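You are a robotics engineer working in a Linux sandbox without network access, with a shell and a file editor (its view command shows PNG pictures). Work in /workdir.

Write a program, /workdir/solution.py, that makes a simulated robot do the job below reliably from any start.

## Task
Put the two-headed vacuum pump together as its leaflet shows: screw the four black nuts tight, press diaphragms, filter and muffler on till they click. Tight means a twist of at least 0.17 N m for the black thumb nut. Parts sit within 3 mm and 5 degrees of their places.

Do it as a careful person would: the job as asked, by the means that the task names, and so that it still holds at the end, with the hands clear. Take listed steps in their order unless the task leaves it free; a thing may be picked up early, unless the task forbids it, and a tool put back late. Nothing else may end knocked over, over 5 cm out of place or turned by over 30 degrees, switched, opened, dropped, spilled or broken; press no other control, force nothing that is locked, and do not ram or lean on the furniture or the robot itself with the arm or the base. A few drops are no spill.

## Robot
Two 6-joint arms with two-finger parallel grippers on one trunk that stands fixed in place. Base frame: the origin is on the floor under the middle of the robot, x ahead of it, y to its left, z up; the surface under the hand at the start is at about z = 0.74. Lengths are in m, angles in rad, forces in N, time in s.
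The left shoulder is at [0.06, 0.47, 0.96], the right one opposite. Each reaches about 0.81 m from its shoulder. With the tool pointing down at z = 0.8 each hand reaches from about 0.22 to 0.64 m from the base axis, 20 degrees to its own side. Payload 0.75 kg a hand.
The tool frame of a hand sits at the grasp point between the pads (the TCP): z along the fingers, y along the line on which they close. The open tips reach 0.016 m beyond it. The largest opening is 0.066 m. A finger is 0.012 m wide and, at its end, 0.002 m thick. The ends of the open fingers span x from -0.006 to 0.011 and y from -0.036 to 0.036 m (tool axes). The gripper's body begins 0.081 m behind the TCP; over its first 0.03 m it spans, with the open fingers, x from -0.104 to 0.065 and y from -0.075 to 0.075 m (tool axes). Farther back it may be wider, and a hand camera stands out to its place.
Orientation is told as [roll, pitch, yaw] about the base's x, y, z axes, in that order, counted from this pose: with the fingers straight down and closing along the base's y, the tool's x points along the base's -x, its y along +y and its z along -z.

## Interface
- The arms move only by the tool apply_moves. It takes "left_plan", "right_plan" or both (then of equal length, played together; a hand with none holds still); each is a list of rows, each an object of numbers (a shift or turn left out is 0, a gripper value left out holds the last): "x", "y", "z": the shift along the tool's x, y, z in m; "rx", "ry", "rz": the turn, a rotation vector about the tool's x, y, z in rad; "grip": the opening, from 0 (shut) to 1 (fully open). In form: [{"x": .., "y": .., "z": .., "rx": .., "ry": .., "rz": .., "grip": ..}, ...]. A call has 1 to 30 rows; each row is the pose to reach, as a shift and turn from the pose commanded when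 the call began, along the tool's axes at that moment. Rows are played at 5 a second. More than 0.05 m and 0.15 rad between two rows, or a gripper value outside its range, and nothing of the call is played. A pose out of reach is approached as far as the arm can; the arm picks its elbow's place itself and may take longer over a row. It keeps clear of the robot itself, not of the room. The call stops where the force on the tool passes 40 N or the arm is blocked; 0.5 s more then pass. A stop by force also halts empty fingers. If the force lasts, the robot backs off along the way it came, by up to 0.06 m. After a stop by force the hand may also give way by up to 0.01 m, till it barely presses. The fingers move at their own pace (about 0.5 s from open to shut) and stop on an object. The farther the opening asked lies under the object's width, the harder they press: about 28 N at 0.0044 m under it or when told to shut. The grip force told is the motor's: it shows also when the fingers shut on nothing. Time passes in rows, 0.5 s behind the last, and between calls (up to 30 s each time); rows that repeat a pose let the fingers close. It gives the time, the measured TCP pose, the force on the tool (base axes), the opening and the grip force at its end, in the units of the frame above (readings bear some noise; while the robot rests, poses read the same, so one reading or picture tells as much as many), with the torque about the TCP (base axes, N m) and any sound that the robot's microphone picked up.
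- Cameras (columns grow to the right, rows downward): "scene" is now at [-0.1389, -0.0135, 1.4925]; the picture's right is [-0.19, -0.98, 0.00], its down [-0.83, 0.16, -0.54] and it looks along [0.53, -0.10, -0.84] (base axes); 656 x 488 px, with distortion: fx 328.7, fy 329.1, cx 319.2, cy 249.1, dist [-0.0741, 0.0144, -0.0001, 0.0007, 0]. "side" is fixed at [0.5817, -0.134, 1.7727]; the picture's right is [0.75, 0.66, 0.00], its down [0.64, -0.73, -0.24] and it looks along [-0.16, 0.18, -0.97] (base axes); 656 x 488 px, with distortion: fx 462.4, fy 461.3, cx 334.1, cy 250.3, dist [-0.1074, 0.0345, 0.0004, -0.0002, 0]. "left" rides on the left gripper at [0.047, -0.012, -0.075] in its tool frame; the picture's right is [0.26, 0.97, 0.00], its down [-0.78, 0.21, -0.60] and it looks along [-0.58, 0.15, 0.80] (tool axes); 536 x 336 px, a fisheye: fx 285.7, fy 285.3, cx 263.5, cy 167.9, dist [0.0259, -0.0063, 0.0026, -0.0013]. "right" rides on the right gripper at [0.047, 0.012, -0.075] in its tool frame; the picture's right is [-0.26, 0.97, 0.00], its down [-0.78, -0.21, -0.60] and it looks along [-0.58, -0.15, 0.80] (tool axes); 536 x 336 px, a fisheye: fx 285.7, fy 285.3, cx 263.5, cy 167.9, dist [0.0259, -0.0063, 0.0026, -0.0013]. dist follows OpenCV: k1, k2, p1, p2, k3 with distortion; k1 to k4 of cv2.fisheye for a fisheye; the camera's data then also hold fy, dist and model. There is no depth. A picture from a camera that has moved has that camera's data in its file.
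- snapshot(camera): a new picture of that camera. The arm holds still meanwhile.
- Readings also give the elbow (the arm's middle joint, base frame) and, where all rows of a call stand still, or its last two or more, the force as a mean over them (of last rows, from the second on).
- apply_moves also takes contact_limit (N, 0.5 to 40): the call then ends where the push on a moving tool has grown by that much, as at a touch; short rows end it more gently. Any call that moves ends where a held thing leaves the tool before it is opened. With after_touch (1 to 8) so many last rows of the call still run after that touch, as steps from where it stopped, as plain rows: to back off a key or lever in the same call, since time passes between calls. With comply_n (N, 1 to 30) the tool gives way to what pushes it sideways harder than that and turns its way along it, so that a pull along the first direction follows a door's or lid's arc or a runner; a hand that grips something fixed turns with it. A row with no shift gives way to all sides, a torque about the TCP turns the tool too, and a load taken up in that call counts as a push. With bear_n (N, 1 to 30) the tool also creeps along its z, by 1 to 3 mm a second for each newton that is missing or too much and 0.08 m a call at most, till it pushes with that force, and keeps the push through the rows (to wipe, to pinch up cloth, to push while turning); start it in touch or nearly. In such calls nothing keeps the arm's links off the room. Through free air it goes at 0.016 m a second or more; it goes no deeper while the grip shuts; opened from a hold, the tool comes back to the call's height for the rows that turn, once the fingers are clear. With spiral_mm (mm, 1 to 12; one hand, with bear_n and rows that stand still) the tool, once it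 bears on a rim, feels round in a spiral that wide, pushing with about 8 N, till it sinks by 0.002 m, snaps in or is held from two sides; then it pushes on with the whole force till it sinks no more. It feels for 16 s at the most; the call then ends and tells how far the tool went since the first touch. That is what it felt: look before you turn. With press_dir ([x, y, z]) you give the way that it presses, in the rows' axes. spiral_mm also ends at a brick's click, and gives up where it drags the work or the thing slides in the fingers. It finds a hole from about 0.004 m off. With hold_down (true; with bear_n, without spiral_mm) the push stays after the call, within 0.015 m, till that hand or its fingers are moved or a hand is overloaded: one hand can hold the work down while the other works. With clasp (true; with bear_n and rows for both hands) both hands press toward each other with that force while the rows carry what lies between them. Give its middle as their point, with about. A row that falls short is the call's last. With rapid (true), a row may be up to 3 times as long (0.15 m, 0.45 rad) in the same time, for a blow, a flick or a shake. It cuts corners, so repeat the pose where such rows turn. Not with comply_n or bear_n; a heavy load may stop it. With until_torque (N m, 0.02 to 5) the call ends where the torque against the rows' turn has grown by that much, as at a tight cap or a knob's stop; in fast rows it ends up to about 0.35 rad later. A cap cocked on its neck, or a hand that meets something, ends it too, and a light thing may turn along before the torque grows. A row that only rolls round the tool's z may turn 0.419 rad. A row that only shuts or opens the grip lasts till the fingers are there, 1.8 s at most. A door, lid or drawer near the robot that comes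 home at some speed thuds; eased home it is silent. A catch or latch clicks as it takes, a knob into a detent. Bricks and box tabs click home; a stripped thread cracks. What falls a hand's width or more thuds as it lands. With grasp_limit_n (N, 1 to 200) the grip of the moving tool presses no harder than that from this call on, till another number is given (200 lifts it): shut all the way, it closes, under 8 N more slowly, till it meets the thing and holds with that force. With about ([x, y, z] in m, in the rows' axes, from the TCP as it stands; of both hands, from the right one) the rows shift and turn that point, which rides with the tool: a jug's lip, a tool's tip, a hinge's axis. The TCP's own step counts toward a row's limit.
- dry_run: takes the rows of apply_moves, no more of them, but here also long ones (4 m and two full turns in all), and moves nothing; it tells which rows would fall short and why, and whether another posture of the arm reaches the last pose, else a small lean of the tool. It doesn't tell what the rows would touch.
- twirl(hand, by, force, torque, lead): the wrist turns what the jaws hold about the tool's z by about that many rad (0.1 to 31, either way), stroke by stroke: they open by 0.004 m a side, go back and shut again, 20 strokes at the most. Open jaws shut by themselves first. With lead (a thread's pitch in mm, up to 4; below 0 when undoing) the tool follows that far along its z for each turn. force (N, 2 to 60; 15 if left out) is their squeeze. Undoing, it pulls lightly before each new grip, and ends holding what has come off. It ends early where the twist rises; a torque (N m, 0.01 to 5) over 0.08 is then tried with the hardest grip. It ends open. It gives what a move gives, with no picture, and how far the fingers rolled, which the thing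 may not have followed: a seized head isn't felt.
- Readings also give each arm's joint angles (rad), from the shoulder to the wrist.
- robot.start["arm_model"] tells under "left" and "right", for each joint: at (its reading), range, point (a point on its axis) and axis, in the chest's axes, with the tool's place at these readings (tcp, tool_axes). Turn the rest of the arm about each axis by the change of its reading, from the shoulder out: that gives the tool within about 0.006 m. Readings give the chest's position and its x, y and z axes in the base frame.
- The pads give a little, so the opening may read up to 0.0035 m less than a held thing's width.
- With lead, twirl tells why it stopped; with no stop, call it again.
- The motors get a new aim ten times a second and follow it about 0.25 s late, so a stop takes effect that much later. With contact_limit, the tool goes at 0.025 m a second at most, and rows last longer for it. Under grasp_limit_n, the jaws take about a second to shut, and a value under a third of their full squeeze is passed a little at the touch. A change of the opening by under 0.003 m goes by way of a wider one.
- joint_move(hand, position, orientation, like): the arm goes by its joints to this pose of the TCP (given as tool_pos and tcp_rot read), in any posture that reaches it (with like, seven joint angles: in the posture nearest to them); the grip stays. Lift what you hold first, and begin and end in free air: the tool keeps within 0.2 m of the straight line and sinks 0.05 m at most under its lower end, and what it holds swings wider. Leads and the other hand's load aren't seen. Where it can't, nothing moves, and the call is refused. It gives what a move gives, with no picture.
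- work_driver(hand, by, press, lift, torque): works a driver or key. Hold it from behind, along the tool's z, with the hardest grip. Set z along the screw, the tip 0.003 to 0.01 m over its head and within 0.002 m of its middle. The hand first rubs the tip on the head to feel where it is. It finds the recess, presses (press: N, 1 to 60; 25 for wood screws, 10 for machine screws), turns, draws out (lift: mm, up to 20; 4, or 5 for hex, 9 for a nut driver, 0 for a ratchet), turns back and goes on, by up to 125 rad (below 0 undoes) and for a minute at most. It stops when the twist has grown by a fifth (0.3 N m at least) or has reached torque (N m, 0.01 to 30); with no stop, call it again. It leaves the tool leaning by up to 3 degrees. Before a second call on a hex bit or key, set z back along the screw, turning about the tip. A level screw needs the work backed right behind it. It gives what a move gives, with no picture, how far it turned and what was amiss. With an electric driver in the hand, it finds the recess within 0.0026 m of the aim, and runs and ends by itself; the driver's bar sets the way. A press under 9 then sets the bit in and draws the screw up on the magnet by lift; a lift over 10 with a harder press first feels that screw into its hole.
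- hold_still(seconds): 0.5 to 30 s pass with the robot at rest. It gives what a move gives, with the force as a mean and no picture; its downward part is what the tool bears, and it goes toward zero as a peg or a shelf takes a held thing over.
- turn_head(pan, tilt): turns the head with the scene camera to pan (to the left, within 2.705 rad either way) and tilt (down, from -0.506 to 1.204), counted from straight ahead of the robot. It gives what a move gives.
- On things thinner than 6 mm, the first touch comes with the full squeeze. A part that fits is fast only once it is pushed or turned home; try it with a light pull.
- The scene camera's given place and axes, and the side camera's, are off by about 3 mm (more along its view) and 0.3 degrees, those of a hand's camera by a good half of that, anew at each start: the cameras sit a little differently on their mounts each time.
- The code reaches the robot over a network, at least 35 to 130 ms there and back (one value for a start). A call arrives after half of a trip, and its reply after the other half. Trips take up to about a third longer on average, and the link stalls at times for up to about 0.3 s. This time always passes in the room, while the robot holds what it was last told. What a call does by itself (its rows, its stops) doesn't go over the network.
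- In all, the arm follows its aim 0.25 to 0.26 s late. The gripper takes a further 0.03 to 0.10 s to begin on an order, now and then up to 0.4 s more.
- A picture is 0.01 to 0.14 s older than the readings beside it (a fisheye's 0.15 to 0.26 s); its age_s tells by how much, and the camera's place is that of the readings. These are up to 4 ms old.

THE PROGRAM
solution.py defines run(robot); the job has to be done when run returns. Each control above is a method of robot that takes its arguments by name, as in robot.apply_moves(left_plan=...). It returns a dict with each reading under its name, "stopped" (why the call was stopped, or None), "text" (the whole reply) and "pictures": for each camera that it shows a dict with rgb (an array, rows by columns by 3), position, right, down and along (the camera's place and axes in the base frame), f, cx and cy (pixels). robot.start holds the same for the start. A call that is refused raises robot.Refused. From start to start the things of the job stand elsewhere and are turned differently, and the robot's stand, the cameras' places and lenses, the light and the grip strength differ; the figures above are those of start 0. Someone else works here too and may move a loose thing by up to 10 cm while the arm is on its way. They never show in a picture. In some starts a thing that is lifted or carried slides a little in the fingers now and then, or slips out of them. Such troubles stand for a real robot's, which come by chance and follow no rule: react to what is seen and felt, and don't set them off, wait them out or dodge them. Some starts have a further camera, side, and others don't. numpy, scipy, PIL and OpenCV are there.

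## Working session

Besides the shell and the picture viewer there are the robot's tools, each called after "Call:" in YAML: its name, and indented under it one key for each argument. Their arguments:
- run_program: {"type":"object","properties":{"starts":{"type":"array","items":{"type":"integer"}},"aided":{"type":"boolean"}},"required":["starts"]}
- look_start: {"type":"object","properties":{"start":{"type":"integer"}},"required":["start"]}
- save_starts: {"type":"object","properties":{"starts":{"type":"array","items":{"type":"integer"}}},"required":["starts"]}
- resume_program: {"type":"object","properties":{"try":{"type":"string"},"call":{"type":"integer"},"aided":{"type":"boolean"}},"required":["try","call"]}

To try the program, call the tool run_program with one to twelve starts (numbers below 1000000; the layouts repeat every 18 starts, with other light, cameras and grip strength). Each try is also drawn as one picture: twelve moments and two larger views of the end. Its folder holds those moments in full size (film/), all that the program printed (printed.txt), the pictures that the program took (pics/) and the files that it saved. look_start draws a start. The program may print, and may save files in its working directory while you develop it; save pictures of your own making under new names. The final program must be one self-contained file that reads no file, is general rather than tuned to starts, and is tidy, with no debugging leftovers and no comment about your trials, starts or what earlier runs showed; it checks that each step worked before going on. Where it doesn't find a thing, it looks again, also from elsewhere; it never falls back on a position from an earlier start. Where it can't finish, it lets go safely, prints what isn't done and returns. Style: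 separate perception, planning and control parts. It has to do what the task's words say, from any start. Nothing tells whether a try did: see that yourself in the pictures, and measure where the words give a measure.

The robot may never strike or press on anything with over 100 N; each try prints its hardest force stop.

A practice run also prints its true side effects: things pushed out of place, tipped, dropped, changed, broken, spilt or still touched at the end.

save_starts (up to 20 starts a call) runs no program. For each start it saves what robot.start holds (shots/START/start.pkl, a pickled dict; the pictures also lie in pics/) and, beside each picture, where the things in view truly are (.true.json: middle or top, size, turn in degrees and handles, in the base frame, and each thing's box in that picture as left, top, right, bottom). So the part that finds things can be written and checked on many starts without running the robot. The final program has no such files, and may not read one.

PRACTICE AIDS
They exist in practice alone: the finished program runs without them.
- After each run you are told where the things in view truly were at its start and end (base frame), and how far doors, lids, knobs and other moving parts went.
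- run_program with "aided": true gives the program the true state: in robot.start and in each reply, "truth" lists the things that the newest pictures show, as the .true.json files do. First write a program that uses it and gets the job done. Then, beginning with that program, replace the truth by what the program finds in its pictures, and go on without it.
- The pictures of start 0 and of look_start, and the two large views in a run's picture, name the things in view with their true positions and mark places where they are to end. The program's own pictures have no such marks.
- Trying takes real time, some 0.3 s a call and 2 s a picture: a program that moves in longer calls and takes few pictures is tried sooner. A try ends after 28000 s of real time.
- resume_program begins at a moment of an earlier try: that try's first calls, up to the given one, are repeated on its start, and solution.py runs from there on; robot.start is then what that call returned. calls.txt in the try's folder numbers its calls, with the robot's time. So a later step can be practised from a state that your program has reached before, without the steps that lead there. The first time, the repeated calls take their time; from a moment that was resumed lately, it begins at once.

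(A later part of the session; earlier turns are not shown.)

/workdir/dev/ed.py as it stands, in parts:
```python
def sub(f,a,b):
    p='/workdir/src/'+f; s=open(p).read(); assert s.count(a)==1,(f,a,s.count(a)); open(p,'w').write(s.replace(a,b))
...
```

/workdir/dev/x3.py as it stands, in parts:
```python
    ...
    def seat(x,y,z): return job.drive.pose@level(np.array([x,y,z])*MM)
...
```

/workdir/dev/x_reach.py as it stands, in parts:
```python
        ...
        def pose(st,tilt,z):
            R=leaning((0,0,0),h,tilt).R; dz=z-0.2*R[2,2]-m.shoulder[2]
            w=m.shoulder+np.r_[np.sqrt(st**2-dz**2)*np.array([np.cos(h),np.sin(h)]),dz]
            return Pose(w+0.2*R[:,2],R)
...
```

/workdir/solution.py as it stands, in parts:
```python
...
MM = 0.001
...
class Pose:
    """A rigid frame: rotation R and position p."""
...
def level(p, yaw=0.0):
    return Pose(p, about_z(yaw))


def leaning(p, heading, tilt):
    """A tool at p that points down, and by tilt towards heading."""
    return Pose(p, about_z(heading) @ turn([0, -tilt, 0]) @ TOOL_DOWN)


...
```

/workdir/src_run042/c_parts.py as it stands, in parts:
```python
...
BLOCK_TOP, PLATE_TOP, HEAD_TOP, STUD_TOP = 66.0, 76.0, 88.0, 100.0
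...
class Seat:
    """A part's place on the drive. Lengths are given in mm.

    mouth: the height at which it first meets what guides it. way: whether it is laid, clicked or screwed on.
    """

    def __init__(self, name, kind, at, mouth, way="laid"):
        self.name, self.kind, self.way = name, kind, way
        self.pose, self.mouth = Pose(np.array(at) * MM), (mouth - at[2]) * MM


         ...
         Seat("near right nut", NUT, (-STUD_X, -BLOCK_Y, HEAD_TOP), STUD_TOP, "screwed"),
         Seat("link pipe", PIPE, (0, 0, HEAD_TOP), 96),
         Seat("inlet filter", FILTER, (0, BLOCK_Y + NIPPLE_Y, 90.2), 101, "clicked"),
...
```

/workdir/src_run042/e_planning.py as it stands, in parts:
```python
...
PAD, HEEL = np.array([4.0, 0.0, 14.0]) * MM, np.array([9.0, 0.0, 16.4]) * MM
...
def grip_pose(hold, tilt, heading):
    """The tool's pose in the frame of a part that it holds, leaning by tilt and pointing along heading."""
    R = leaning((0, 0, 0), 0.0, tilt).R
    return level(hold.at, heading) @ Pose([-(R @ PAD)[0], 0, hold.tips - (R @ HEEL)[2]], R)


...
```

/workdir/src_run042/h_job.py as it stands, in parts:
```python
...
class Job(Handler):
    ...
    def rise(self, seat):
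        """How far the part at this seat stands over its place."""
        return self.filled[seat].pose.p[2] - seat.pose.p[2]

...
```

```bash
cd /workdir; cat src/h_job.py; cat dev/x_fall.py dev/t20.py
```

```text
# ======================================================================
# Control: the job
# ======================================================================

LIGHT_GRIP, OPEN_GRIP = 22 * MM, NUT.holds[0].opening
CLICK_FORCES = (4, 8, 13, 18)


class Turner:
    """A hand at work on one nut. heading is where it stands in its swing."""

    def __init__(self, arm, nut, strokes):
        self.arm, self.nut, self.strokes, self.heading = arm, nut, strokes, strokes.first

    def rows_to(self, heading, pace):
        start, self.heading = self.heading, heading
        return list(start + (heading - start) * eased(int(abs(heading - start) / pace) + 2))

    def stroke(self, first, last, grip, pace):
        """Swings the open fingers back to the heading first (unless None), shuts them to grip and turns on to last.

        Returns whether the stroke ran to its end.
        """
        back = [] if first is None else [self.heading] + self.rows_to(first, 0.39)
        shut = [] if first is None else [first] * (1 if grip else 4)
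        on = self.rows_to(last, pace)
        poses = [self.strokes.tool_at(self.nut, heading) for heading in back + shut + on]
        push = np.outer([0] * len(back + shut) + [1] * len(on), self.arm.yielding(-1.0 * UP))
        opening = [OPEN_GRIP] * len(back) + [grip] * len(shut + on)
        return self.arm.trace(poses, free=False, rapid=True, opening=opening, push=push)

    def wring(self, grip):
        """One slow stroke in steps, since the twist rises and falls from flat to flat. Returns the twists read."""
        middle, swing = (self.strokes.first + self.strokes.last) / 2, min(self.strokes.width / 2, 0.45)
        twists = []
        for count, heading in enumerate(np.linspace(middle + swing, middle - swing, 7)[1:]):
            if not self.stroke(None if count else middle + swing, heading, grip, 0.08):
                raise Trouble("the hand was stopped in tightening a nut")
            twists.append(self.arm.twist)
        return twists


class Job(Handler):
    """Fits the parts in the leaflet's order. filled holds the part at each seat, done the seats that are finished."""

    def __init__(self, robot):
        super().__init__(robot)
        self.filled, self.done, self.plan = {}, [], None

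    def rise(self, seat):
        """How far the part at this seat stands over its place."""
        return self.filled[seat].pose.p[2] - seat.pose.p[2]

    def enter(self, arm, plan, seat):
        """Brings the held part over what guides it, and lowers it till it is caught there. Returns where it belongs."""
        item, yaw = plan.item, plan.goal.yaw - self.bench.drive.pose.yaw

        def goal():
            return self.bench.drive.pose @ seat.pose @ level((0, 0, 0), yaw)

        def tool_at(height):
            return goal().shifted(height * UP) @ item.pose.inv

        def caught(depth):
            return arm.clicked or item.place.p[2] - goal().p[2] < seat.mouth - depth

        self.travel(arm, tool_at(seat.mouth + HOVER))
        for _ in range(4):
            self.check_load(arm, plan)
            item.play = HELD
            arm.glide(tool_at(seat.mouth + 4 * MM), 0.03, lead_in=1, rest=1)
            self.check_load(arm, plan, (4, 2))
            if self.bench.astray:
                raise Trouble("the pump drive is no longer where it was")
            arm.settle(tool_at(seat.mouth + 3 * MM), FINE, item.pose.p)
            arm.glide(tool_at(seat.mouth - 2.5 * MM), 0.015, free=False, lead_in=1)
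            arm.press(3)
            for reach in (1.5 * MM, 3 * MM):
                if not caught(4 * MM):
                    arm.feel_round(item.pose.p, goal().p, reach)
            if caught(2.5 * MM):
                return goal()
            arm.press(0, 2)
            arm.glide(tool_at(seat.mouth + 9 * MM), 0.04, free=False, lead_in=1, rest=1)
            item.play = JOSTLED
        raise Trouble(f"the {seat.name} does not go on")

    def press_home(self, arm, item, seat, goal):
        """Pushes the held part down its guide: till it rests, or ever harder till it clicks."""
        def home():
            return arm.clicked if seat.way == "clicked" else item.place.p[2] - goal.p[2] < 2 * MM

        for force in CLICK_FORCES if seat.way == "clicked" else (4, 7):
            if not home():
                arm.glide(goal @ item.pose.inv, 0.03, free=False, rest=1, push=arm.yielding(-force * UP))
        if not home():
            arm.press(6)
            arm.feel_round(item.pose.p, goal.p, 1.5 * MM)

    def mount(self, arm, plan, seat):
        """Puts the held part on at its seat, lets go and looks whether it has stayed. A nut is only set on."""
        item, arm.sounds = plan.item, ""
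        goal = self.enter(arm, plan, seat)
        if seat.way == "screwed":
            goal = goal.shifted(THREAD * UP)
        else:
            self.press_home(arm, item, seat, goal)
        self.let_go(arm, plan, self.bench.drive, PLACED, 1.5)
        item.pose = self.bench.drive.pose.inv @ goal
        like = Likeness(self.back_off(arm, item), item, self.bench.items)
        if not arm.clicked and item.support < 0.35 and ("thud" in arm.sounds or like.seen > 0.3 and like.inside < 0.6):
            self.bench.items.remove(item)
            raise Trouble(f"the {seat.name} fell off")
        self.filled[seat] = item

    def fill(self, seat):
        """Gets a part to this seat, in as many carries as it takes."""
        place, failures = self.bench.drive.pose(seat.pose.p * [1, 3, 1]), 0
        for _ in range(12):
            parts = sorted(self.find(seat.kind), key=lambda item: np.linalg.norm(item.place.p - place))
            plans = (plan_fetch(self.bench, item, seat, self.models, detour=failures >= 2) for item in parts)
            plan = next(filter(None, plans), None)
            if plan is None:
                raise Trouble(f"no {seat.kind.name} is to be had for the {seat.name}")
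            try:
                self.carry_out(plan, seat)
                failures = 0
            except Trouble as trouble:
                self.recover(seat, trouble)
                failures = (failures + 1) % 4
            if seat in self.filled:
                return
        raise Trouble(f"the {seat.name} could not be fitted")

    def recover(self, seat, trouble):
        """Frees the hand after a step that failed, and looks for what has been lost."""
        print(f"{seat.name}: {trouble}; trying again.")
        if self.busy:
            self.free_hand(self.plan)
        if self.bench.missing() or self.bench.astray:
            self.overlook()

    def carry_out(self, plan, seat):
        """Does one planned carry."""
        arm, self.plan = self.arm_for(plan), plan
        if plan.item is self.bench.drive:
            return self.shift_drive(arm, plan)
        self.take(arm, plan)
        arm.glide(arm.tool.pose.shifted(0.015 * UP), 0.06, lead_in=1, rest=1)
        self.check_load(arm, plan)
        if isinstance(plan, Raking):
            self.rake(arm, plan)
        elif plan.is_relay:
            self.lay_down(arm, plan, plan.goal)
        else:
            self.mount(arm, plan, seat)

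    def push_on(self, seat, touch):
        """Pushes a part down with the closed fingertips. Returns whether they find it at its seat."""
        item = self.filled[seat]
        plan = plan_push(self.bench, item, touch, self.models)
        if plan is None:
            return False
        arm = self.arm_for(plan)
        arm.sounds = ""

        def tool_at(height):
            return level([*item.place.p[:2], TABLE + seat.pose.p[2] + height], item.place.yaw) @ plan.grip

        def home():
            return arm.clicked if seat.way == "clicked" else arm.tool.pose.p[2] - tool_at(0).p[2] < 1.5 * MM

        self.travel(arm, tool_at(seat.mouth + 0.015), 0.0)
        self.look(arm, at=item)
        arm.glide(tool_at(0), 0.02, free=False, lead_in=1)
        for force in CLICK_FORCES if seat.way == "clicked" else (4, 7):
            if force == 4 or not home():
                arm.press(force)
            if force < 10 and not home():
                arm.feel_round(PAD, tool_at(0)(PAD), 1.5 * MM)
        seated = home()
        self.back_off(arm, item)
        return seated

    def secure(self, seat):
        """Checks that a part which was laid or pressed on is at its seat, and else pushes it there."""
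        item = self.filled[seat]
        seen = item.support > 0.6 and self.rise(seat) < 1.8 * MM and item.pose.lean < 0.04
        if self.busy.clicked if seat.way == "clicked" else seen:
            return
        for _ in range(2):
            if all([self.push_on(seat, touch) for touch in item.kind.touches]):
                return
        raise Trouble(f"the {seat.name} does not sit")

    def reach_nut(self, seat):
        """Brings a hand round the nut at this seat, and feels whether it is there."""
        nut = self.filled[seat]
        strokes = plan_strokes(self.bench, nut, seat, self.models)
        if strokes is None:
            raise Trouble(f"there is no room to turn the {seat.name}")
        arm, nut.play = self.arm_for(strokes), THREADED
        self.close_in(arm, nut, nut.place.inv @ strokes.tool_at(nut, strokes.first), OPEN_GRIP)
        arm.grip(0.0)
        if arm.opening < LIGHT_GRIP / 2 and nut.support < 0.35:
            self.bench.items.remove(self.filled.pop(seat))
            raise Trouble(f"the {seat.name} is gone")
        return Turner(arm, nut, strokes)

    def spin_down(self, seat):
        """Runs a nut down its thread with a light grip, which may lose it once it is down. Returns the hand at work."""
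        turner = self.reach_nut(seat)
        nut = turner.nut
        for count in range(turner.strokes.needed(min(THREAD, self.rise(seat) + MM))):
            if turner.stroke(turner.strokes.first, turner.strokes.last, LIGHT_GRIP, 0.3):
                nut.pose = nut.pose.shifted(-min(turner.strokes.advance, self.rise(seat)) * UP)
                if count % 5 == 0:
                    turner.arm.grip(OPEN_GRIP)
                    self.look(turner.arm)
            else:
                turner.arm.grip(OPEN_GRIP)
                self.back_off(turner.arm, nut)
                turner = self.reach_nut(seat)
                if self.rise(seat) < MM:
                    break
        return turner

    def screw_down(self, seat):
        """Spins a nut down, then turns it with the hardest grip till the fingers slip round it."""
        turner = self.spin_down(seat)
        arm, nut = turner.arm, turner.nut
        idle, peaks = np.median(turner.wring(OPEN_GRIP)), []
        while len(peaks) < 3 or (len(peaks) < 8 and min(peaks[-2:]) < TIGHT):
            peaks.append(max(turner.wring(0.0)) - idle)
        arm.grip(OPEN_GRIP)
        self.back_off(arm, nut)
        if min(peaks[-2:]) < TIGHT or (nut.support > 0.6 and self.rise(seat) > 1.5 * MM):
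            raise Trouble(f"the {seat.name} is not tight")

    def finish(self, seat):
        """Makes fast the part at this seat."""
        make_fast = self.screw_down if seat.way == "screwed" else self.secure
        for _ in range(4):
            if seat not in self.filled:
                self.fill(seat)
            try:
                make_fast(seat)
            except Trouble as trouble:
                self.recover(seat, trouble)
            else:
                self.filled[seat].play = FITTED
                self.done.append(seat)
                return
        raise Trouble(f"the {seat.name} could not be made fast")

    def assemble(self):
        self.get_ready()
        for seat in SEATS:
            self.finish(seat)
        self.use(None)

    def give_up(self):
        """Puts down what is held, as far as that can be done, and clears the hands."""
        for step in (lambda: self.busy and self.free_hand(self.plan), lambda: self.use(None)):
            try:
                step()
            except (Trouble, self.robot.Refused) as trouble:
                print(f"While letting go: {trouble}.")


def run(robot):
    job = Job(robot)
    try:
        job.assemble()
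    except (Trouble, robot.Refused) as trouble:
        print(f"Stopped: {trouble}.")
        job.give_up()
    left = [seat.name for seat in SEATS if seat not in job.done]
    print("Not done: " + ", ".join(left) + "." if left else "The pump is put together.")

SCREW=lambda seat:False
import random
RNG=random.Random(int.from_bytes(os.urandom(4),'little')); FALL=dict(armed=False,fell=False,count=0)
_swing=Arm.swing; _play=Arm.play
def swing(self,target,**k):
    job=JOB[0]; it=job and job.load(self)
    FALL['armed']=bool(it and it.kind in (PLATE,RED_HEAD,BLUE_HEAD) and RNG.random()<P_FALL and job.plan.goal is not None)
    try: return _swing(self,target,**k)
    finally: FALL['armed']=False
def play(self,orders,opening=None,**k):
    if not FALL['armed']: return _play(self,orders,opening,**k)
    FALL['armed']=False; n=RNG.randrange(1,len(orders)); orders=orders[:n+2]
    w=self.opening; _play(self,orders,[0.0]*n+[min(w+.005,.066)]*(len(orders)-n),**k)
    _play(self,[self.order],min(w+.01,.066)); _play(self,[self.order]*2,0.0)
    FALL['fell']=True; FALL['count']+=1; print(f'FALL row {n} of',len(orders)); return False
Arm.swing=swing; Arm.play=play
P_FALL=0.5
def dump(job,tag,view):
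    D=named()
    class P(pickle.Pickler):
        def persistent_id(s,o): return ('r',) if o is job.robot else D.get(id(o))
    with open(f'fall_{job.robot.n:04d}_{tag}.pkl','wb') as f: P(f).dump((job,view,things(job)))
class Done(BaseException): pass
_recover=Job.recover
def recover(self,seat,trouble):
    fell,FALL['fell']=FALL['fell'],False; kind=self.plan.item.kind
    _recover(self,seat,trouble)
    if not fell: return
    self.overlook(); T=[t for t in things(self) if t['name'] in KINDS]
    fitted=[i.place.p for i in self.filled.values()]
    bad=[t for t in T if t['tilt']>3 or (t['foot_top_z'][0]>.743 and not any(np.hypot(*(p-t['centre'])[:2])<.01 and abs(p[2]-t['foot_top_z'][0])<.003 for p in fitted))]
    print('FELL',kind.name,'BAD' if bad else 'fine',[(t['name'],t['centre'],t['yaw'],t['tilt'],t['foot_top_z']) for t in bad])
    if bad and COLLECT:
        dump(self,'head',self.bench.overview); t=([t for t in bad if t['name']==kind.name]+bad)[0]; c=np.array(t['centre'])
        for arm in sorted(self.arms,key=lambda a:np.linalg.norm(a.model.shoulder-c)):
            self.use(arm); h=arm.model.heading(c)
            for back,height,tilt in ((0.11,0.16,0.4),(0.04,0.13,0.3)):
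                pose=arm.model.drawn_in(leaning(level([*c[:2],max(TABLE,c[2]-.02)],h)([-back,0,height]),h,tilt))
                try:
                    arm.withdraw(0.03,0.1); arm.swing(pose,opening=.066,rest=1); v=self.look(arm,WIDE); dump(self,arm.side[0],v)
                except Trouble as e: print(e)
        raise Done
Job.recover=recover
COLLECT=True
def assemble(self):
    self.get_ready()
    try:
        for seat in SEATS[:6]: self.finish(seat)
    except Done: pass
    self.use(None)
Job.assemble=assemble
exec(open('/workdir/dev/ck.py').read())
def load3(path):
    class U(pickle.Unpickler):
        def persistent_load(s,i): return None if i[0]=='r' else globals()[i[1]] if i[0]=='g' else KINDS[i[1]].shape if i[0]=='h' else [x for x in SEATS if x.name==i[1]][0]
        def find_class(s,m,n):
            return globals()[n] if n in globals() and not m.startswith(('numpy','builtins')) else super().find_class(m,n)
    return U(open(path,'rb')).load()
if __name__=='__main__':
    ims=[]
    for s in (136,139,140,141,144,145,146,147):
        F=sorted(glob.glob(f'runs/042_start{s}/fall_*.pkl'))
        job,v,T=load3(F[2]); im=np.ascontiguousarray(v.rgb[::-1,::-1,::-1].astype(np.uint8)); cv2.putText(im,str(s),(5,20),0,.7,(0,255,255),2); ims.append(im)
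    job,v,T=load3(sorted(glob.glob('runs/042_start141/fall_*.pkl'))[0]); ims.append(cv2.resize(v.rgb[200:368,200:468,::-1].astype(np.uint8),(536,336)))
    cv2.imwrite('dev/out/a.png',np.vstack([np.hstack(ims[i:i+3]) for i in (0,3,6)]))
```

```bash
cd /workdir; cat dev/devlog.py | head -120; grep -n -i "pipe" runs/041_start133/log.txt | tail -12 | cut -c1-260
```

```text
import io,traceback,builtins
def print(*a,**k):
    with open('log.txt','a') as f: builtins.print(*a,file=f)
    if a and str(a[0]).startswith(('Stopped','Not done','The pump','END')): builtins.print(*a)
class Spy:
    """counts calls, keeps replies"""
    def __init__(s,robot,n=0): s._r=robot; s.start=robot.start; s.Refused=robot.Refused; s.n=n; s.truth=robot.start.get('truth'); s.t=0; s.last=None; s.w0=time.time()
    def __getattr__(s,name):
        f=getattr(s._r,name)
        def call(**kw):
            r=f(**kw); s.n+=1
            if name!='snapshot':
                s.t=r['time_s']; s.last=r
                ex=[l for l in r['text'].split('\n') if l and not l.startswith(('time_s','left_','right_','chest','head','left joints','right joints','stops so far'))]
                if ex or r['stopped']: print(f'   ! call {s.n} t={s.t}',r['stopped'],ex)
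            if r.get('truth'): s.truth=r['truth']
            return r
        return call
def things(job):
    T=job.robot.truth; return (T['things'] if isinstance(T,dict) else T) or []
def true_rel(job,item):
    T=things(job); D=[t for t in T if t['name']=='pump drive']; C=[t for t in T if t['name']==item.kind.name]
    if not D or not C: return ''
    d=true_pose(D[0]); est=job.bench.drive.place.inv@item.place
    t=min(C,key=lambda t:np.linalg.norm((d.inv@true_pose(t)).p-est.p)); r=d.inv@true_pose(t)
    return f"TRUE {(r.p*1e3).round(0)} yaw {np.degrees(r.yaw):.0f} tilt {t['tilt']} h{(t['foot_top_z'][1]-t['foot_top_z'][0])*1e3:.0f}"
_take_in=Arm.take_in
def take_in(self,reply):
    _take_in(self,reply); self.wrench=np.r_[reply[self.side+'_force'],reply[self.side+'_wrist_torque']]; self.squeeze=reply[self.side+'_grip_force']
Arm.take_in=take_in
_look=Job.look
def look(self,arm,*a,**kw):
    JOB[0]=self
    b=arm.tool.pose; before=list(self.bench.items); t0=time.process_time()
    v=_look(self,arm,*a,**kw); n=self.robot.n; items=self.bench.items
    cv2.imwrite(f'v{n:04d}.jpg',overlay(v,items,1.5),[cv2.IMWRITE_JPEG_QUALITY,85])
    held=[i for i in items if i.parent is arm.tool or i.play is PLACED or i.play is THREADED]
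    print(f' look v{n:04d} t{self.robot.t} {arm.side[0]} B{self.bench.backing():.2f} jump',mm6(b.step_to(arm.tool.pose)),' '.join(f'{i.kind.name.split()[-1][:4]}{i.edges}:{i.support:.1f}' for i in items if i.edges>25 and (i.support<.7 or i in held)),
          *[f'| grip {mm6(np.r_[i.pose.p,0,0,0])[:3] if i.parent is arm.tool else ""} at {mm6(Pose().step_to(self.bench.drive.place.inv@i.place))} {true_rel(self,i)}' for i in held],
          *[f'| NEW {i.kind.name} {i.place.p[:2]*1e3}' for i in items if i not in before],*[f'| GONE {i.kind.name} {i.place.p[:2]*1e3}' for i in before if i not in items],flush=True)
    return v
Job.look=look
_overlook=Job.overlook
def overlook(self):
    _overlook(self); cv2.imwrite(f'v{self.robot.n:04d}.jpg',overlay(self.bench.overview,self.bench.items,2))
    print(f' overlook v{self.robot.n:04d}',[(i.kind.name[-6:],*(i.place.p[:2]*1e3).round().tolist()) for i in self.bench.items],'missing',[k.name for k in self.bench.missing()],flush=True)
Job.overlook=overlook
def spy_on(name):
    f=getattr(Arm,name)
    def g(self,*a,**k):
        r=f(self,*a,**k); job=JOB[0]; it=job.load(self)
        if it or name!='settle': print(f'    {name} c{job.robot.n}',(a[-1] if name=='feel_round' else a[0]) if name!='settle' else r,(job.bench.drive.place.inv(it.place.p if it else self.tool.pose(HEEL))*1e3).round(1),'F',self.wrench[:3].round())
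        return r
    setattr(Arm,name,g)
JOB=[None]
for _n in ('press','feel_round','settle'): spy_on(_n)
_assemble=Job.assemble
_follow=Arm.follow
def follow(self,path,**kw):
    q0=self.q
    r=_follow(self,path,**kw)
    if VERBOSE[0]: print(f'    c{self.robot.n} {self.side[0]} n{len(path)} dq',((path[-1]-q0)*1e3).round(0),'miss',((path[-1]-self.q)*1e3).round(1),mm6(self.reading.step_to(self.model.forward(path[-1])[0]))[:3],'F',self.wrench,self.opening)
    return r
Arm.follow=follow
VERBOSE=[0]
def named():
    g=globals(); D={id(v):('g',k) for k,v in g.items() if isinstance(v,(type,Kind,np.ndarray)) and getattr(v,'__module__',None) in (g['__name__'],None)}
    D.update({id(s):('s',s.name) for s in SEATS}); D.update({id(k.shape):('h',k.name) for k in KINDS.values()})
    return D
def checkpoint(job,tag):
    D=named()
    class P(pickle.Pickler):
        def persistent_id(s,o): return ('r',) if o is job.robot else D.get(id(o))
    n=job.robot.n
    with open(f'ck{n:04d}.pkl','wb') as f: P(f).dump((job,n))
    print(f'== CHECKPOINT {n} t{job.robot.t} cpu{time.process_time():.0f} wall{time.time()-job.robot.w0:.0f} {tag}',flush=True)
def restore(path,robot):
    class U(pickle.Unpickler):
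        def persistent_load(s,i): return robot if i[0]=='r' else globals()[i[1]] if i[0]=='g' else KINDS[i[1]].shape if i[0]=='h' else [x for x in SEATS if x.name==i[1]][0]
    job,robot.n=U(open(path,'rb')).load()
    for arm in job.arms:
        if arm.side+'_tool_pos' in robot.start:
            arm.take_in(robot.start); arm.order=arm.q+arm.lag(arm.q).mean(0); arm.adrift=True; arm.push=np.zeros(6)
    return job
_carry=Job.carry_out
def carry_out(self,plan,seat):
    checkpoint(self,f'{seat.name}: {plan.item.kind.name} from {(plan.item.place.p[:2]*1e3).round()} {"LR"[plan.model is self.arms[1].model]} cost {plan.cost:.0f} tilt {180-np.degrees(plan.grip.lean):.0f} hold {plan.item.kind.holds.index(plan.hold)} to {(plan.goal.p*1e3).round()}')
    return _carry(self,plan,seat)
Job.carry_out=carry_out
_screw=Job.screw_down
def screw_down(self,seat):
    checkpoint(self,'screw '+seat.name)
    if SCREW(seat): return _screw(self,seat)
Job.screw_down=screw_down
_secure=Job.secure
def secure(self,seat):
    checkpoint(self,'secure '+seat.name); return _secure(self,seat)
Job.secure=secure
_push=Job.push_on
def push_on(self,seat,touch):
    print('PUSH_ON',seat.name,touch.at); r=_push(self,seat,touch); print('PUSH_ON ->',r); return r
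Job.push_on=push_on
def true_nut(job,nut):
    C=[t for t in things(job) if 'nut' in t['name']]
    return min(C,key=lambda t:np.linalg.norm(np.array(t['centre'])-nut.place.p)) if C else None
_tinit=Turner.__init__
def tinit(self,arm,nut,strokes):
    _tinit(self,arm,nut,strokes); t=true_nut(JOB[0],nut)
    if not hasattr(nut,'S'): nut.S=[t['yaw'] if t else 0,-2160.]
    print(f'  TURNER {arm.side[0]} width {np.degrees(strokes.width):.0f} tilt{180-np.degrees(strokes.grip.lean):.0f}')
Turner.__init__=tinit
_stroke=Turner.stroke
def stroke(self,first,last,grip,pace):
    r=_stroke(self,first,last,grip,pace); arm,nut=self.arm,self.nut; t=true_nut(JOB[0],nut); S=nut.S
    if t: S[1]+=(S[0]-t['yaw']+90)%360-90; S[0]=t['yaw']
    if pace>.2: print(f'  stroke c{JOB[0].robot.n} g{grip*1e3:.0f} w{arm.opening*1e3:.1f} sq{arm.squeeze} twist {arm.twist:.2f} miss',mm6(arm.miss(self.strokes.tool_at(nut,last),PAD))[:3],'over',S[1],f'z{nut.pose.p[2]*1e3:.1f}',flush=True)
    return r
Turner.stroke=stroke
_wring=Turner.wring
425: look v0754 t1357.9 r B0.57 jump [-0.  -0.2  0.4  0.1  0.1  0.1] driv60:0.5 pipe257:0.6
426:    PLACE pipe 257 0.63 0.63 0.98 1.00
427: look v0758 t1361.7 r B0.61 jump [ 0.2 -0.2  0.   0.  -0.  -0.1] driv134:0.6 pipe148:0.8 | grip [13.7 -0.1 25.4] at [-146.9    9.3   17.2   -0.6   -0.4  179.7] TRUE [-147.    9.   17.] yaw 0 tilt 1 h27
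428: look v0762 t1367.1 r B0.74 jump [-0.   0.   0.6 -0.1 -0.1  0.1] plat49:0.0 pipe147:0.6 | grip [13.8 -0.1 25.3] at [  0.6   0.9 116.6  -0.3   0.5 179.9] TRUE [  1.   1. 116.] yaw 0 tilt 1 h26
429: look v0764 t1369.2 r B0.71 jump [ 0.1  0.2  0.  -0.1 -0.1 -0. ] plat57:0.0 pipe148:0.6 | grip [13.8 -0.1 25.2] at [   0.4    1.3  101.3    0.3   -0.3 -179.9] TRUE [  1.   1. 100.] yaw 0 tilt 1 h27
437: look v0779 t1403.5 r B0.73 jump [-0.2 -0.2  0.3 -0.  -0.1 -0. ] plat43:0.0 pipe184:0.7 | grip  at [  0.8  -0.2  88.4   0.3   0.1 179.8] TRUE [ 1.  0. 88.] yaw -1 tilt 2 h29
438:== CHECKPOINT 779 t1403.5 cpu116 wall2756 secure link pipe
458: look v0818 t1466.9 l B0.71 jump [-0.3 -0.2  0.1 -0.3 -0.  -0.1] driv362:0.7 pipe105:0.6 filt129:0.7 plat64:0.5 | grip [11.7 -0.1 36.4] at [  0.3  88.3 119.8  -0.1  -0.2 -71.8] TRUE [  2.  87. 119.] yaw 117 tilt 0 h40
464: look v0830 t1480.9 l B0.81 jump [-0.1  0.   0.1 -0.1  0.  -0. ] pipe104:0.6 filt145:0.7 plat62:0.6 | grip  at [  0.5  86.4  92.3  -0.2  -0.1 -72. ] TRUE [ 1. 85. 91.] yaw 116 tilt 0 h40
474: look v0845 t1502.6 l B0.66 jump [-0.1 -0.   0.1 -0.   0.1 -0. ] pipe77:0.4 muff61:0.8 plat57:0.5 | grip [12.9 -0.2 28.7] at [-164.4   26.7   15.1   -0.1   -0.1   -0.1] TRUE [-162.   25.   13.] yaw 5 tilt 0 h31
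476: look v0850 t1509.8 l B0.68 jump [ 0.3 -0.3 -0.3 -0.1 -0.   0. ] pipe83:0.4 plat64:0.6
491: look v0875 t1544.4 r B0.73 jump [ 0.2 -0.1  0.3  0.   0.  -0. ] plat36:0.7 head171:0.7 pipe30:0.3 muff90:0.5 | grip  at [  0.1 -86.3  91.2  -0.1   0.  -11.9] TRUE [  0. -86.  91.] yaw -7 tilt 0 h31
```

```bash
cd /workdir; sed -n 428,440p runs/041_start133/log.txt | cut -c1-260; for f in runs/04[01]_start*/log.txt; do echo -n "$f "; grep -B1 "secure link pipe" $f | head -1 | sed 's/.*TRUE/TRUE/' | cut -c1-60; done; tail -5 runs/041_start133/log.txt | cut -c1-1200
```

```text
 look v0762 t1367.1 r B0.74 jump [-0.   0.   0.6 -0.1 -0.1  0.1] plat49:0.0 pipe147:0.6 | grip [13.8 -0.1 25.3] at [  0.6   0.9 116.6  -0.3   0.5 179.9] TRUE [  1.   1. 116.] yaw 0 tilt 1 h26
 look v0764 t1369.2 r B0.71 jump [ 0.1  0.2  0.  -0.1 -0.1 -0. ] plat57:0.0 pipe148:0.6 | grip [13.8 -0.1 25.2] at [   0.4    1.3  101.3    0.3   -0.3 -179.9] TRUE [  1.   1. 100.] yaw 0 tilt 1 h27
    settle c767 False [ 0.9 -0.7 98.2] F [-5. -2. -8.]
    press c769 3 [-0.4  0.2 95.4] F [-3. -1.  8.]
    feel_round c770 0.0015 [ 0.1  0.  94.5] F [-12.  -9.   7.]
    feel_round c771 0.003 [-0.4  0.2 92.3] F [8. 5. 7.]
    press c774 6 [-0.4  0.2 91.9] F [-11.  -5.  11.]
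    feel_round c775 0.0015 [ 0.1  0.2 91.3] F [12.  6. 16.]
    press c776 1.5 [ 0.2 -0.4 90. ] F [-5. -3.  4.]
 look v0779 t1403.5 r B0.73 jump [-0.2 -0.2  0.3 -0.  -0.1 -0. ] plat43:0.0 pipe184:0.7 | grip  at [  0.8  -0.2  88.4   0.3   0.1 179.8] TRUE [ 1.  0. 88.] yaw -1 tilt 2 h29
== CHECKPOINT 779 t1403.5 cpu116 wall2756 secure link pipe
== CHECKPOINT 779 t1403.5 cpu120 wall2760 inlet filter: inlet filter from [ 753. -267.] R cost 24 tilt 48 hold 0 to [355.   0. 740.]
 look v0782 t1414.2 r B0.75 jump [-0.  -0.4 -1.6  0.   0.2 -0. ] 
runs/040_start112/log.txt TRUE [-2. -1. 88.] yaw -1 tilt 0 h26
runs/040_start113/log.txt TRUE [-1. -1. 88.] yaw 0 tilt 0 h26
runs/040_start114/log.txt TRUE [ 0. -1. 88.] yaw -1 tilt 0 h26
runs/040_start115/log.txt TRUE [ 0. -1. 88.] yaw 0 tilt 0 h26
runs/040_start116/log.txt TRUE [-1. -1. 88.] yaw 1 tilt 0 h26
runs/040_start117/log.txt TRUE [-1. -1. 88.] yaw 0 tilt 0 h26
runs/040_start118/log.txt TRUE [-0. -1. 88.] yaw 179 tilt 0 h26
runs/040_start119/log.txt TRUE [-1. -1. 88.] yaw 0 tilt 0 h26
runs/040_start120/log.txt TRUE [-1. -1. 88.] yaw 0 tilt 0 h26
runs/040_start121/log.txt TRUE [-0. -1. 88.] yaw 0 tilt 0 h26
runs/040_start122/log.txt TRUE [-2. -0. 88.] yaw 0 tilt 0 h26
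runs/040_start123/log.txt TRUE [-1.  0. 88.] yaw 0 tilt 0 h26
runs/041_start124/log.txt TRUE [ 0.  0. 88.] yaw -1 tilt 0 h26
runs/041_start125/log.txt TRUE [-1. -1. 88.] yaw 0 tilt 0 h26
runs/041_start126/log.txt TRUE [-1.  0. 88.] yaw -1 tilt 0 h26
runs/041_start127/log.txt runs/041_start128/log.txt TRUE [-1. -1. 88.] yaw 0 tilt 0 h26
runs/041_start129/log.txt TRUE [-1. -1. 88.] yaw 0 tilt 0 h26
runs/041_start130/log.txt TRUE [-2. -2. 88.] yaw 0 tilt 0 h26
runs/041_start131/log.txt TRUE [-1.  0. 88.] yaw 0 tilt 0 h26
runs/041_start132/log.txt TRUE [-1. -1. 88.] yaw 0 tilt 0 h26
runs/041_start133/log.txt TRUE [ 1.  0. 88.] yaw -1 tilt 2 h29
runs/041_start134/log.txt TRUE [ 0. -1. 88.] yaw 0 tilt 7 h33
runs/041_start135/log.txt TRUE [ 0. -1. 88.] yaw -1 tilt 0 h26
    press c872 1.5 [ -0.6 -86.3  92.7] F [11.  9. 12.]
 look v0875 t1544.4 r B0.73 jump [ 0.2 -0.1  0.3  0.   0.  -0. ] plat36:0.7 head171:0.7 pipe30:0.3 muff90:0.5 | grip  at [  0.1 -86.3  91.2  -0.1   0.  -11.9] TRUE [  0. -86.  91.] yaw -7 tilt 0 h31
== CHECKPOINT 875 t1544.4 cpu136 wall2929 secure exhaust muffler
The pump is put together.
END calls 876 t 1548.2 cpu 135.588478089
```

```bash
cd /workdir; grep -A28 "secure link pipe" runs/041_start134/log.txt | cut -c1-220 | head -40; grep -c PUSH_ON runs/04[01]_start*/log.txt | grep -v ':0'; grep -h "PUSH_ON" runs/03[0-9]_start*/log.txt runs/04[01]_start*/log.txt | sort | uniq -c
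```

```text
== CHECKPOINT 727 t1250.2 cpu91 wall2445 secure link pipe
PUSH_ON link pipe [ 0.   -0.05  0.  ]
 look v0731 t1260.7 l B0.69 jump [ 0.8 -0.   0.  -0.1  0.   0.2] plat79:0.6 head118:0.6 head128:0.7 pipe96:0.6 | grip  at [ -0.7  -1.1  93.8   0.2  -0.8 178.8] TRUE [ 0. -1. 88.] yaw 0 tilt 7 h33
    press c733 4 [ -0.2  53.7 120. ] F [1. 0. 9.]
    feel_round c734 0.0015 [ -2.7  55.1 113.8] F [-8.  6.  6.]
 look v0736 t1272.9 l B0.71 jump [ 0.1  0.1 -0.7  0.1 -0.   0.1] driv195:0.7 plat75:0.5 plat33:0.2 head117:0.6 pipe143:0.9 | grip  at [ -0.8  -0.5  89.   -0.8   1.  179.9] TRUE [-1. -1. 88.] yaw 0 tilt 1 h28
PUSH_ON -> True
PUSH_ON link pipe [0.   0.05 0.  ]
 look v0739 t1281.3 r B0.82 jump [ 0.1 -0.2 -0.2 -0.1  0.  -0.1] plat32:0.3 pipe169:0.8 | grip  at [ -0.9  -0.6  88.6  -1.1   1.1 179.9] TRUE [-1. -1. 88.] yaw 0 tilt 1 h28
    press c741 4 [ -6.3 -56.4 113.5] F [-10.  -9.   5.]
 look v0743 t1286.5 r B0.85 jump [ 0.1  0.4 -0.7  0.  -0.   0. ] plat44:0.3 pipe153:0.8 | grip  at [ -1.2  -0.7  88.1  -1.4   0.5 179.8] TRUE [-2. -1. 88.] yaw 0 tilt 3 h27
PUSH_ON -> True
== CHECKPOINT 743 t1286.5 cpu94 wall2506 inlet filter: inlet filter from [ 638. -277.] R cost 8 tilt 40 hold 0 to [538.  56. 830.]
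 look v0745 t1291.4 r B0.75 jump [ 0.3 -0.  -0.   0.1 -0.   0. ] 
    PLACE filter 148 0.93 0.91 0.95 1.00
 look v0747 t1292.9 r B0.75 jump [-0.  -0.   0.3 -0.   0.  -0. ] 
    PLACE filter 188 0.88 1.00 0.94 1.00
 look v0750 t1295.1 r B0.75 jump [ 0.   0.  -0.2  0.  -0.  -0. ] 
    PLACE filter 213 0.82 0.98 0.95 1.00
 look v0754 t1298.5 r B0.75 jump [0. 0. 0. 0. 0. 0.] filt156:0.8 | grip [20.2 -0.3 33.2] at [ 102.  -244.6   14.3    0.3   -0.4  171.3] 
 look v0758 t1306.0 r B0.78 jump [-1.  -0.2 -0.4  0.2 -0.1  0. ] pipe71:0.7 filt156:0.8 | grip [20.3 -0.3 33.2] at [  -1.6   86.6  120.3    0.1   -0.1 -119.8] TRUE [ -3.  87. 119.] yaw 55 tilt 1 h41
 look v0760 t1307.7 r B0.72 jump [-0.1  0.2  0.1  0.   0.   0. ] pipe99:0.6 filt156:0.8 | grip [20.3 -0.3 33.2] at [   1.1   85.9  106.3    0.1   -0.  -120.1] TRUE [  0.  86. 105.] yaw 54 tilt 1 h40
    settle c761 True [ -0.3  86.1 103.3] F [-2.  0.  4.]
    press c763 3 [-0.8 85.4 93.8] F [-11. -12.   2.]
   ! call 764 t=1312.5 None ['heard: snap']
    press c765 1.5 [-0.9 84.9 91.7] F [-15. -20.   4.]
 look v0768 t1316.7 r B0.79 jump [ 0.2  0.3 -0.4  0.1 -0.   0. ] pipe111:0.6 filt160:0.8 | grip  at [  -0.2   85.7   91.1    0.6    0.4 -120. ] TRUE [-1. 85. 91.] yaw 56 tilt 0 h40
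== CHECKPOINT 768 t1316.7 cpu96 wall2563 secure inlet filter
== CHECKPOINT 768 t1316.7 cpu98 wall2566 exhaust muffler: exhaust muffler from [675. 232.] L cost 9 tilt 20 hold 0 to [370.   0. 740.]
runs/040_start113/log.txt:4
runs/040_start117/log.txt:4
runs/040_start119/log.txt:4
runs/041_start124/log.txt:4
runs/041_start129/log.txt:4
runs/041_start134/log.txt:4
     19 PUSH_ON -> True
      1 PUSH_ON exhaust muffler [0. 0. 0.]
      9 PUSH_ON link pipe [ 0.   -0.05  0.  ]
      9 PUSH_ON link pipe [0.   0.05 0.  ]
```

```bash
cd /workdir; ls runs/041_start134 | grep -v -E '^(v[0-9]|ck)'; ls runs/041_start134/pics | tail -3; for s in 040_start113 040_start117 040_start119 041_start124 041_start129 041_start134; do echo $s; grep -B1 "PUSH_ON ->" runs/$s/log.txt | grep TRUE | sed 's/.*| grip//'; grep -A3 "PUSH_ON link" runs/$s/log.txt | grep press; done
```

```text
calls.txt
film
film.png
lag.pkl
log.txt
pics
printed.txt
solution.py
871_right.png
881_right.json
881_right.png
040_start113
  at [  -0.6    0.2   87.6    0.5    0.  -180. ] TRUE [-1.  0. 88.] yaw 0 tilt 0 h26
  at [ -0.7  -0.3  87.2  -0.6  -0.5 180. ] TRUE [-1.  0. 88.] yaw 0 tilt 0 h26
    press c719 4 [ -4.4  56.6 112.8] F [-7.  7.  5.]
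    press c726 4 [ -5.5 -57.2 113.2] F [-10.  -7.   7.]
040_start117
  at [  -1.1    0.    88.4    0.8    0.3 -180. ] TRUE [-1. -1. 88.] yaw 0 tilt 0 h26
  at [ -1.1  -0.5  88.2  -1.1  -0.4 180. ] TRUE [-1. -1. 88.] yaw 0 tilt 0 h26
    press c667 4 [ -3.1  55.1 113.4] F [ 19. -17.  14.]
    press c674 4 [ -5.5 -58.5 113.2] F [-4. -4.  7.]
040_start119
  at [  -1.    -0.1   88.2    1.1   -1.1 -179.9] TRUE [-1.  0. 88.] yaw 0 tilt 0 h26
  at [  -0.9   -1.    87.9    1.4   -0.2 -179.9] TRUE [-1.  0. 88.] yaw 0 tilt 0 h26
    press c751 4 [ -6.7  56.8 113.3] F [ 8. -8. 11.]
    press c758 4 [ -4.4 -55.3 113.5] F [18. 16. 14.]
041_start124
  at [  0.4  -0.5  87.4  -0.8   0.7 178.7] TRUE [ 0.  0. 88.] yaw -1 tilt 0 h26
  at [  0.1  -0.7  88.   -1.    0.1 178.6] TRUE [ 0.  0. 88.] yaw -1 tilt 0 h26
    press c697 4 [ -2.3  56.3 113.5] F [-13.  12.   5.]
    press c704 4 [ -3.9 -58.2 113.7] F [-7. -6.  7.]
041_start129
  at [ -0.5  -1.   87.6  -1.2   0.3 179.5] TRUE [-1. -1. 88.] yaw 0 tilt 0 h26
  at [ -0.8  -0.9  88.2  -1.4   0.3 179.6] TRUE [-1. -1. 88.] yaw 0 tilt 0 h26
    press c703 4 [ -3.4  54.1 113.2] F [-10.   9.   7.]
    press c710 4 [ -4.4 -58.7 113.5] F [19. 16. 14.]
041_start134
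  at [ -0.8  -0.5  89.   -0.8   1.  179.9] TRUE [-1. -1. 88.] yaw 0 tilt 1 h28
  at [ -1.2  -0.7  88.1  -1.4   0.5 179.8] TRUE [-2. -1. 88.] yaw 0 tilt 3 h27
    press c733 4 [ -0.2  53.7 120. ] F [1. 0. 9.]
    press c741 4 [ -6.3 -56.4 113.5] F [-10.  -9.   5.]
```

```bash
cd /workdir; cat dev/ed.py; cat dev/build.py; python3 - <<'E'
import sys; sys.path.insert(0,'dev')
from ed import *
sub('c_parts.py','''    mouth: the height at which it first meets what guides it. way: whether it is laid, clicked or screwed on.''','''    mouth: the height at which it first meets what guides it. way: whether it is laid, pushed, clicked or screwed on.''')
sub('c_parts.py','''PIPE, (0, 0, HEAD_TOP), 96),''','''PIPE, (0, 0, HEAD_TOP), 96, "pushed"),''')
sub('e_planning.py','''    R = leaning((0, 0, 0), 0.0, tilt).R
    return level(hold.at, heading) @ Pose([-(R @ PAD)[0], 0, hold.tips - (R @ HEEL)[2]], R)''','''    R, contact = leaning((0, 0, 0), 0.0, tilt).R, PAD if hold.width else HEEL
    return level(hold.at, heading) @ Pose([-(R @ contact)[0], 0, hold.tips - (R @ HEEL)[2]], R)''')
sub('h_job.py','''        """Checks that a part which was laid or pressed on is at its seat, and else pushes it there."""
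        item = self.filled[seat]
        seen = item.support > 0.6 and self.rise(seat) < 1.8 * MM and item.pose.lean < 0.04
        if self.busy.clicked if seat.way == "clicked" else seen:''','''        """Pushes a part to its seat, unless it was heard to click in, or was laid on and is seen to sit."""
        item = self.filled[seat]
        seen = seat.way == "laid" and item.support > 0.6 and self.rise(seat) < 1.8 * MM and item.pose.lean < 0.04
        if self.busy.clicked if seat.way == "clicked" else seen:''')
E
python3 dev/build.py; awk 'length>120' solution.py; python3 -c "import ast;ast.parse(open('solution.py').read())"; wc -l solution.py
```

```text
def sub(f,a,b):
    p='/workdir/src/'+f; s=open(p).read(); assert s.count(a)==1,(f,a,s.count(a)); open(p,'w').write(s.replace(a,b))
def cut(f,a,b,new):
    """replace from the start of a up to (not including) b"""
    p='/workdir/src/'+f; s=open(p).read(); assert s.count(a)==1,(f,a,s.count(a)); i=s.index(a); j=s.index(b,i+1) if b else len(s); open(p,'w').write(s[:i]+new+s[j:])
import sys,glob
src=''.join(open(f).read() for f in sorted(glob.glob('/workdir/src/*.py')))
if len(sys.argv)>1:
    src+='\n\n'+open('/workdir/dev/tools.py').read()+''.join(open('/workdir/dev/'+f).read() for f in sys.argv[1:])
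open('/workdir/solution.py','w').write(src)
compile(src,'solution.py','exec')
2234 solution.py
```

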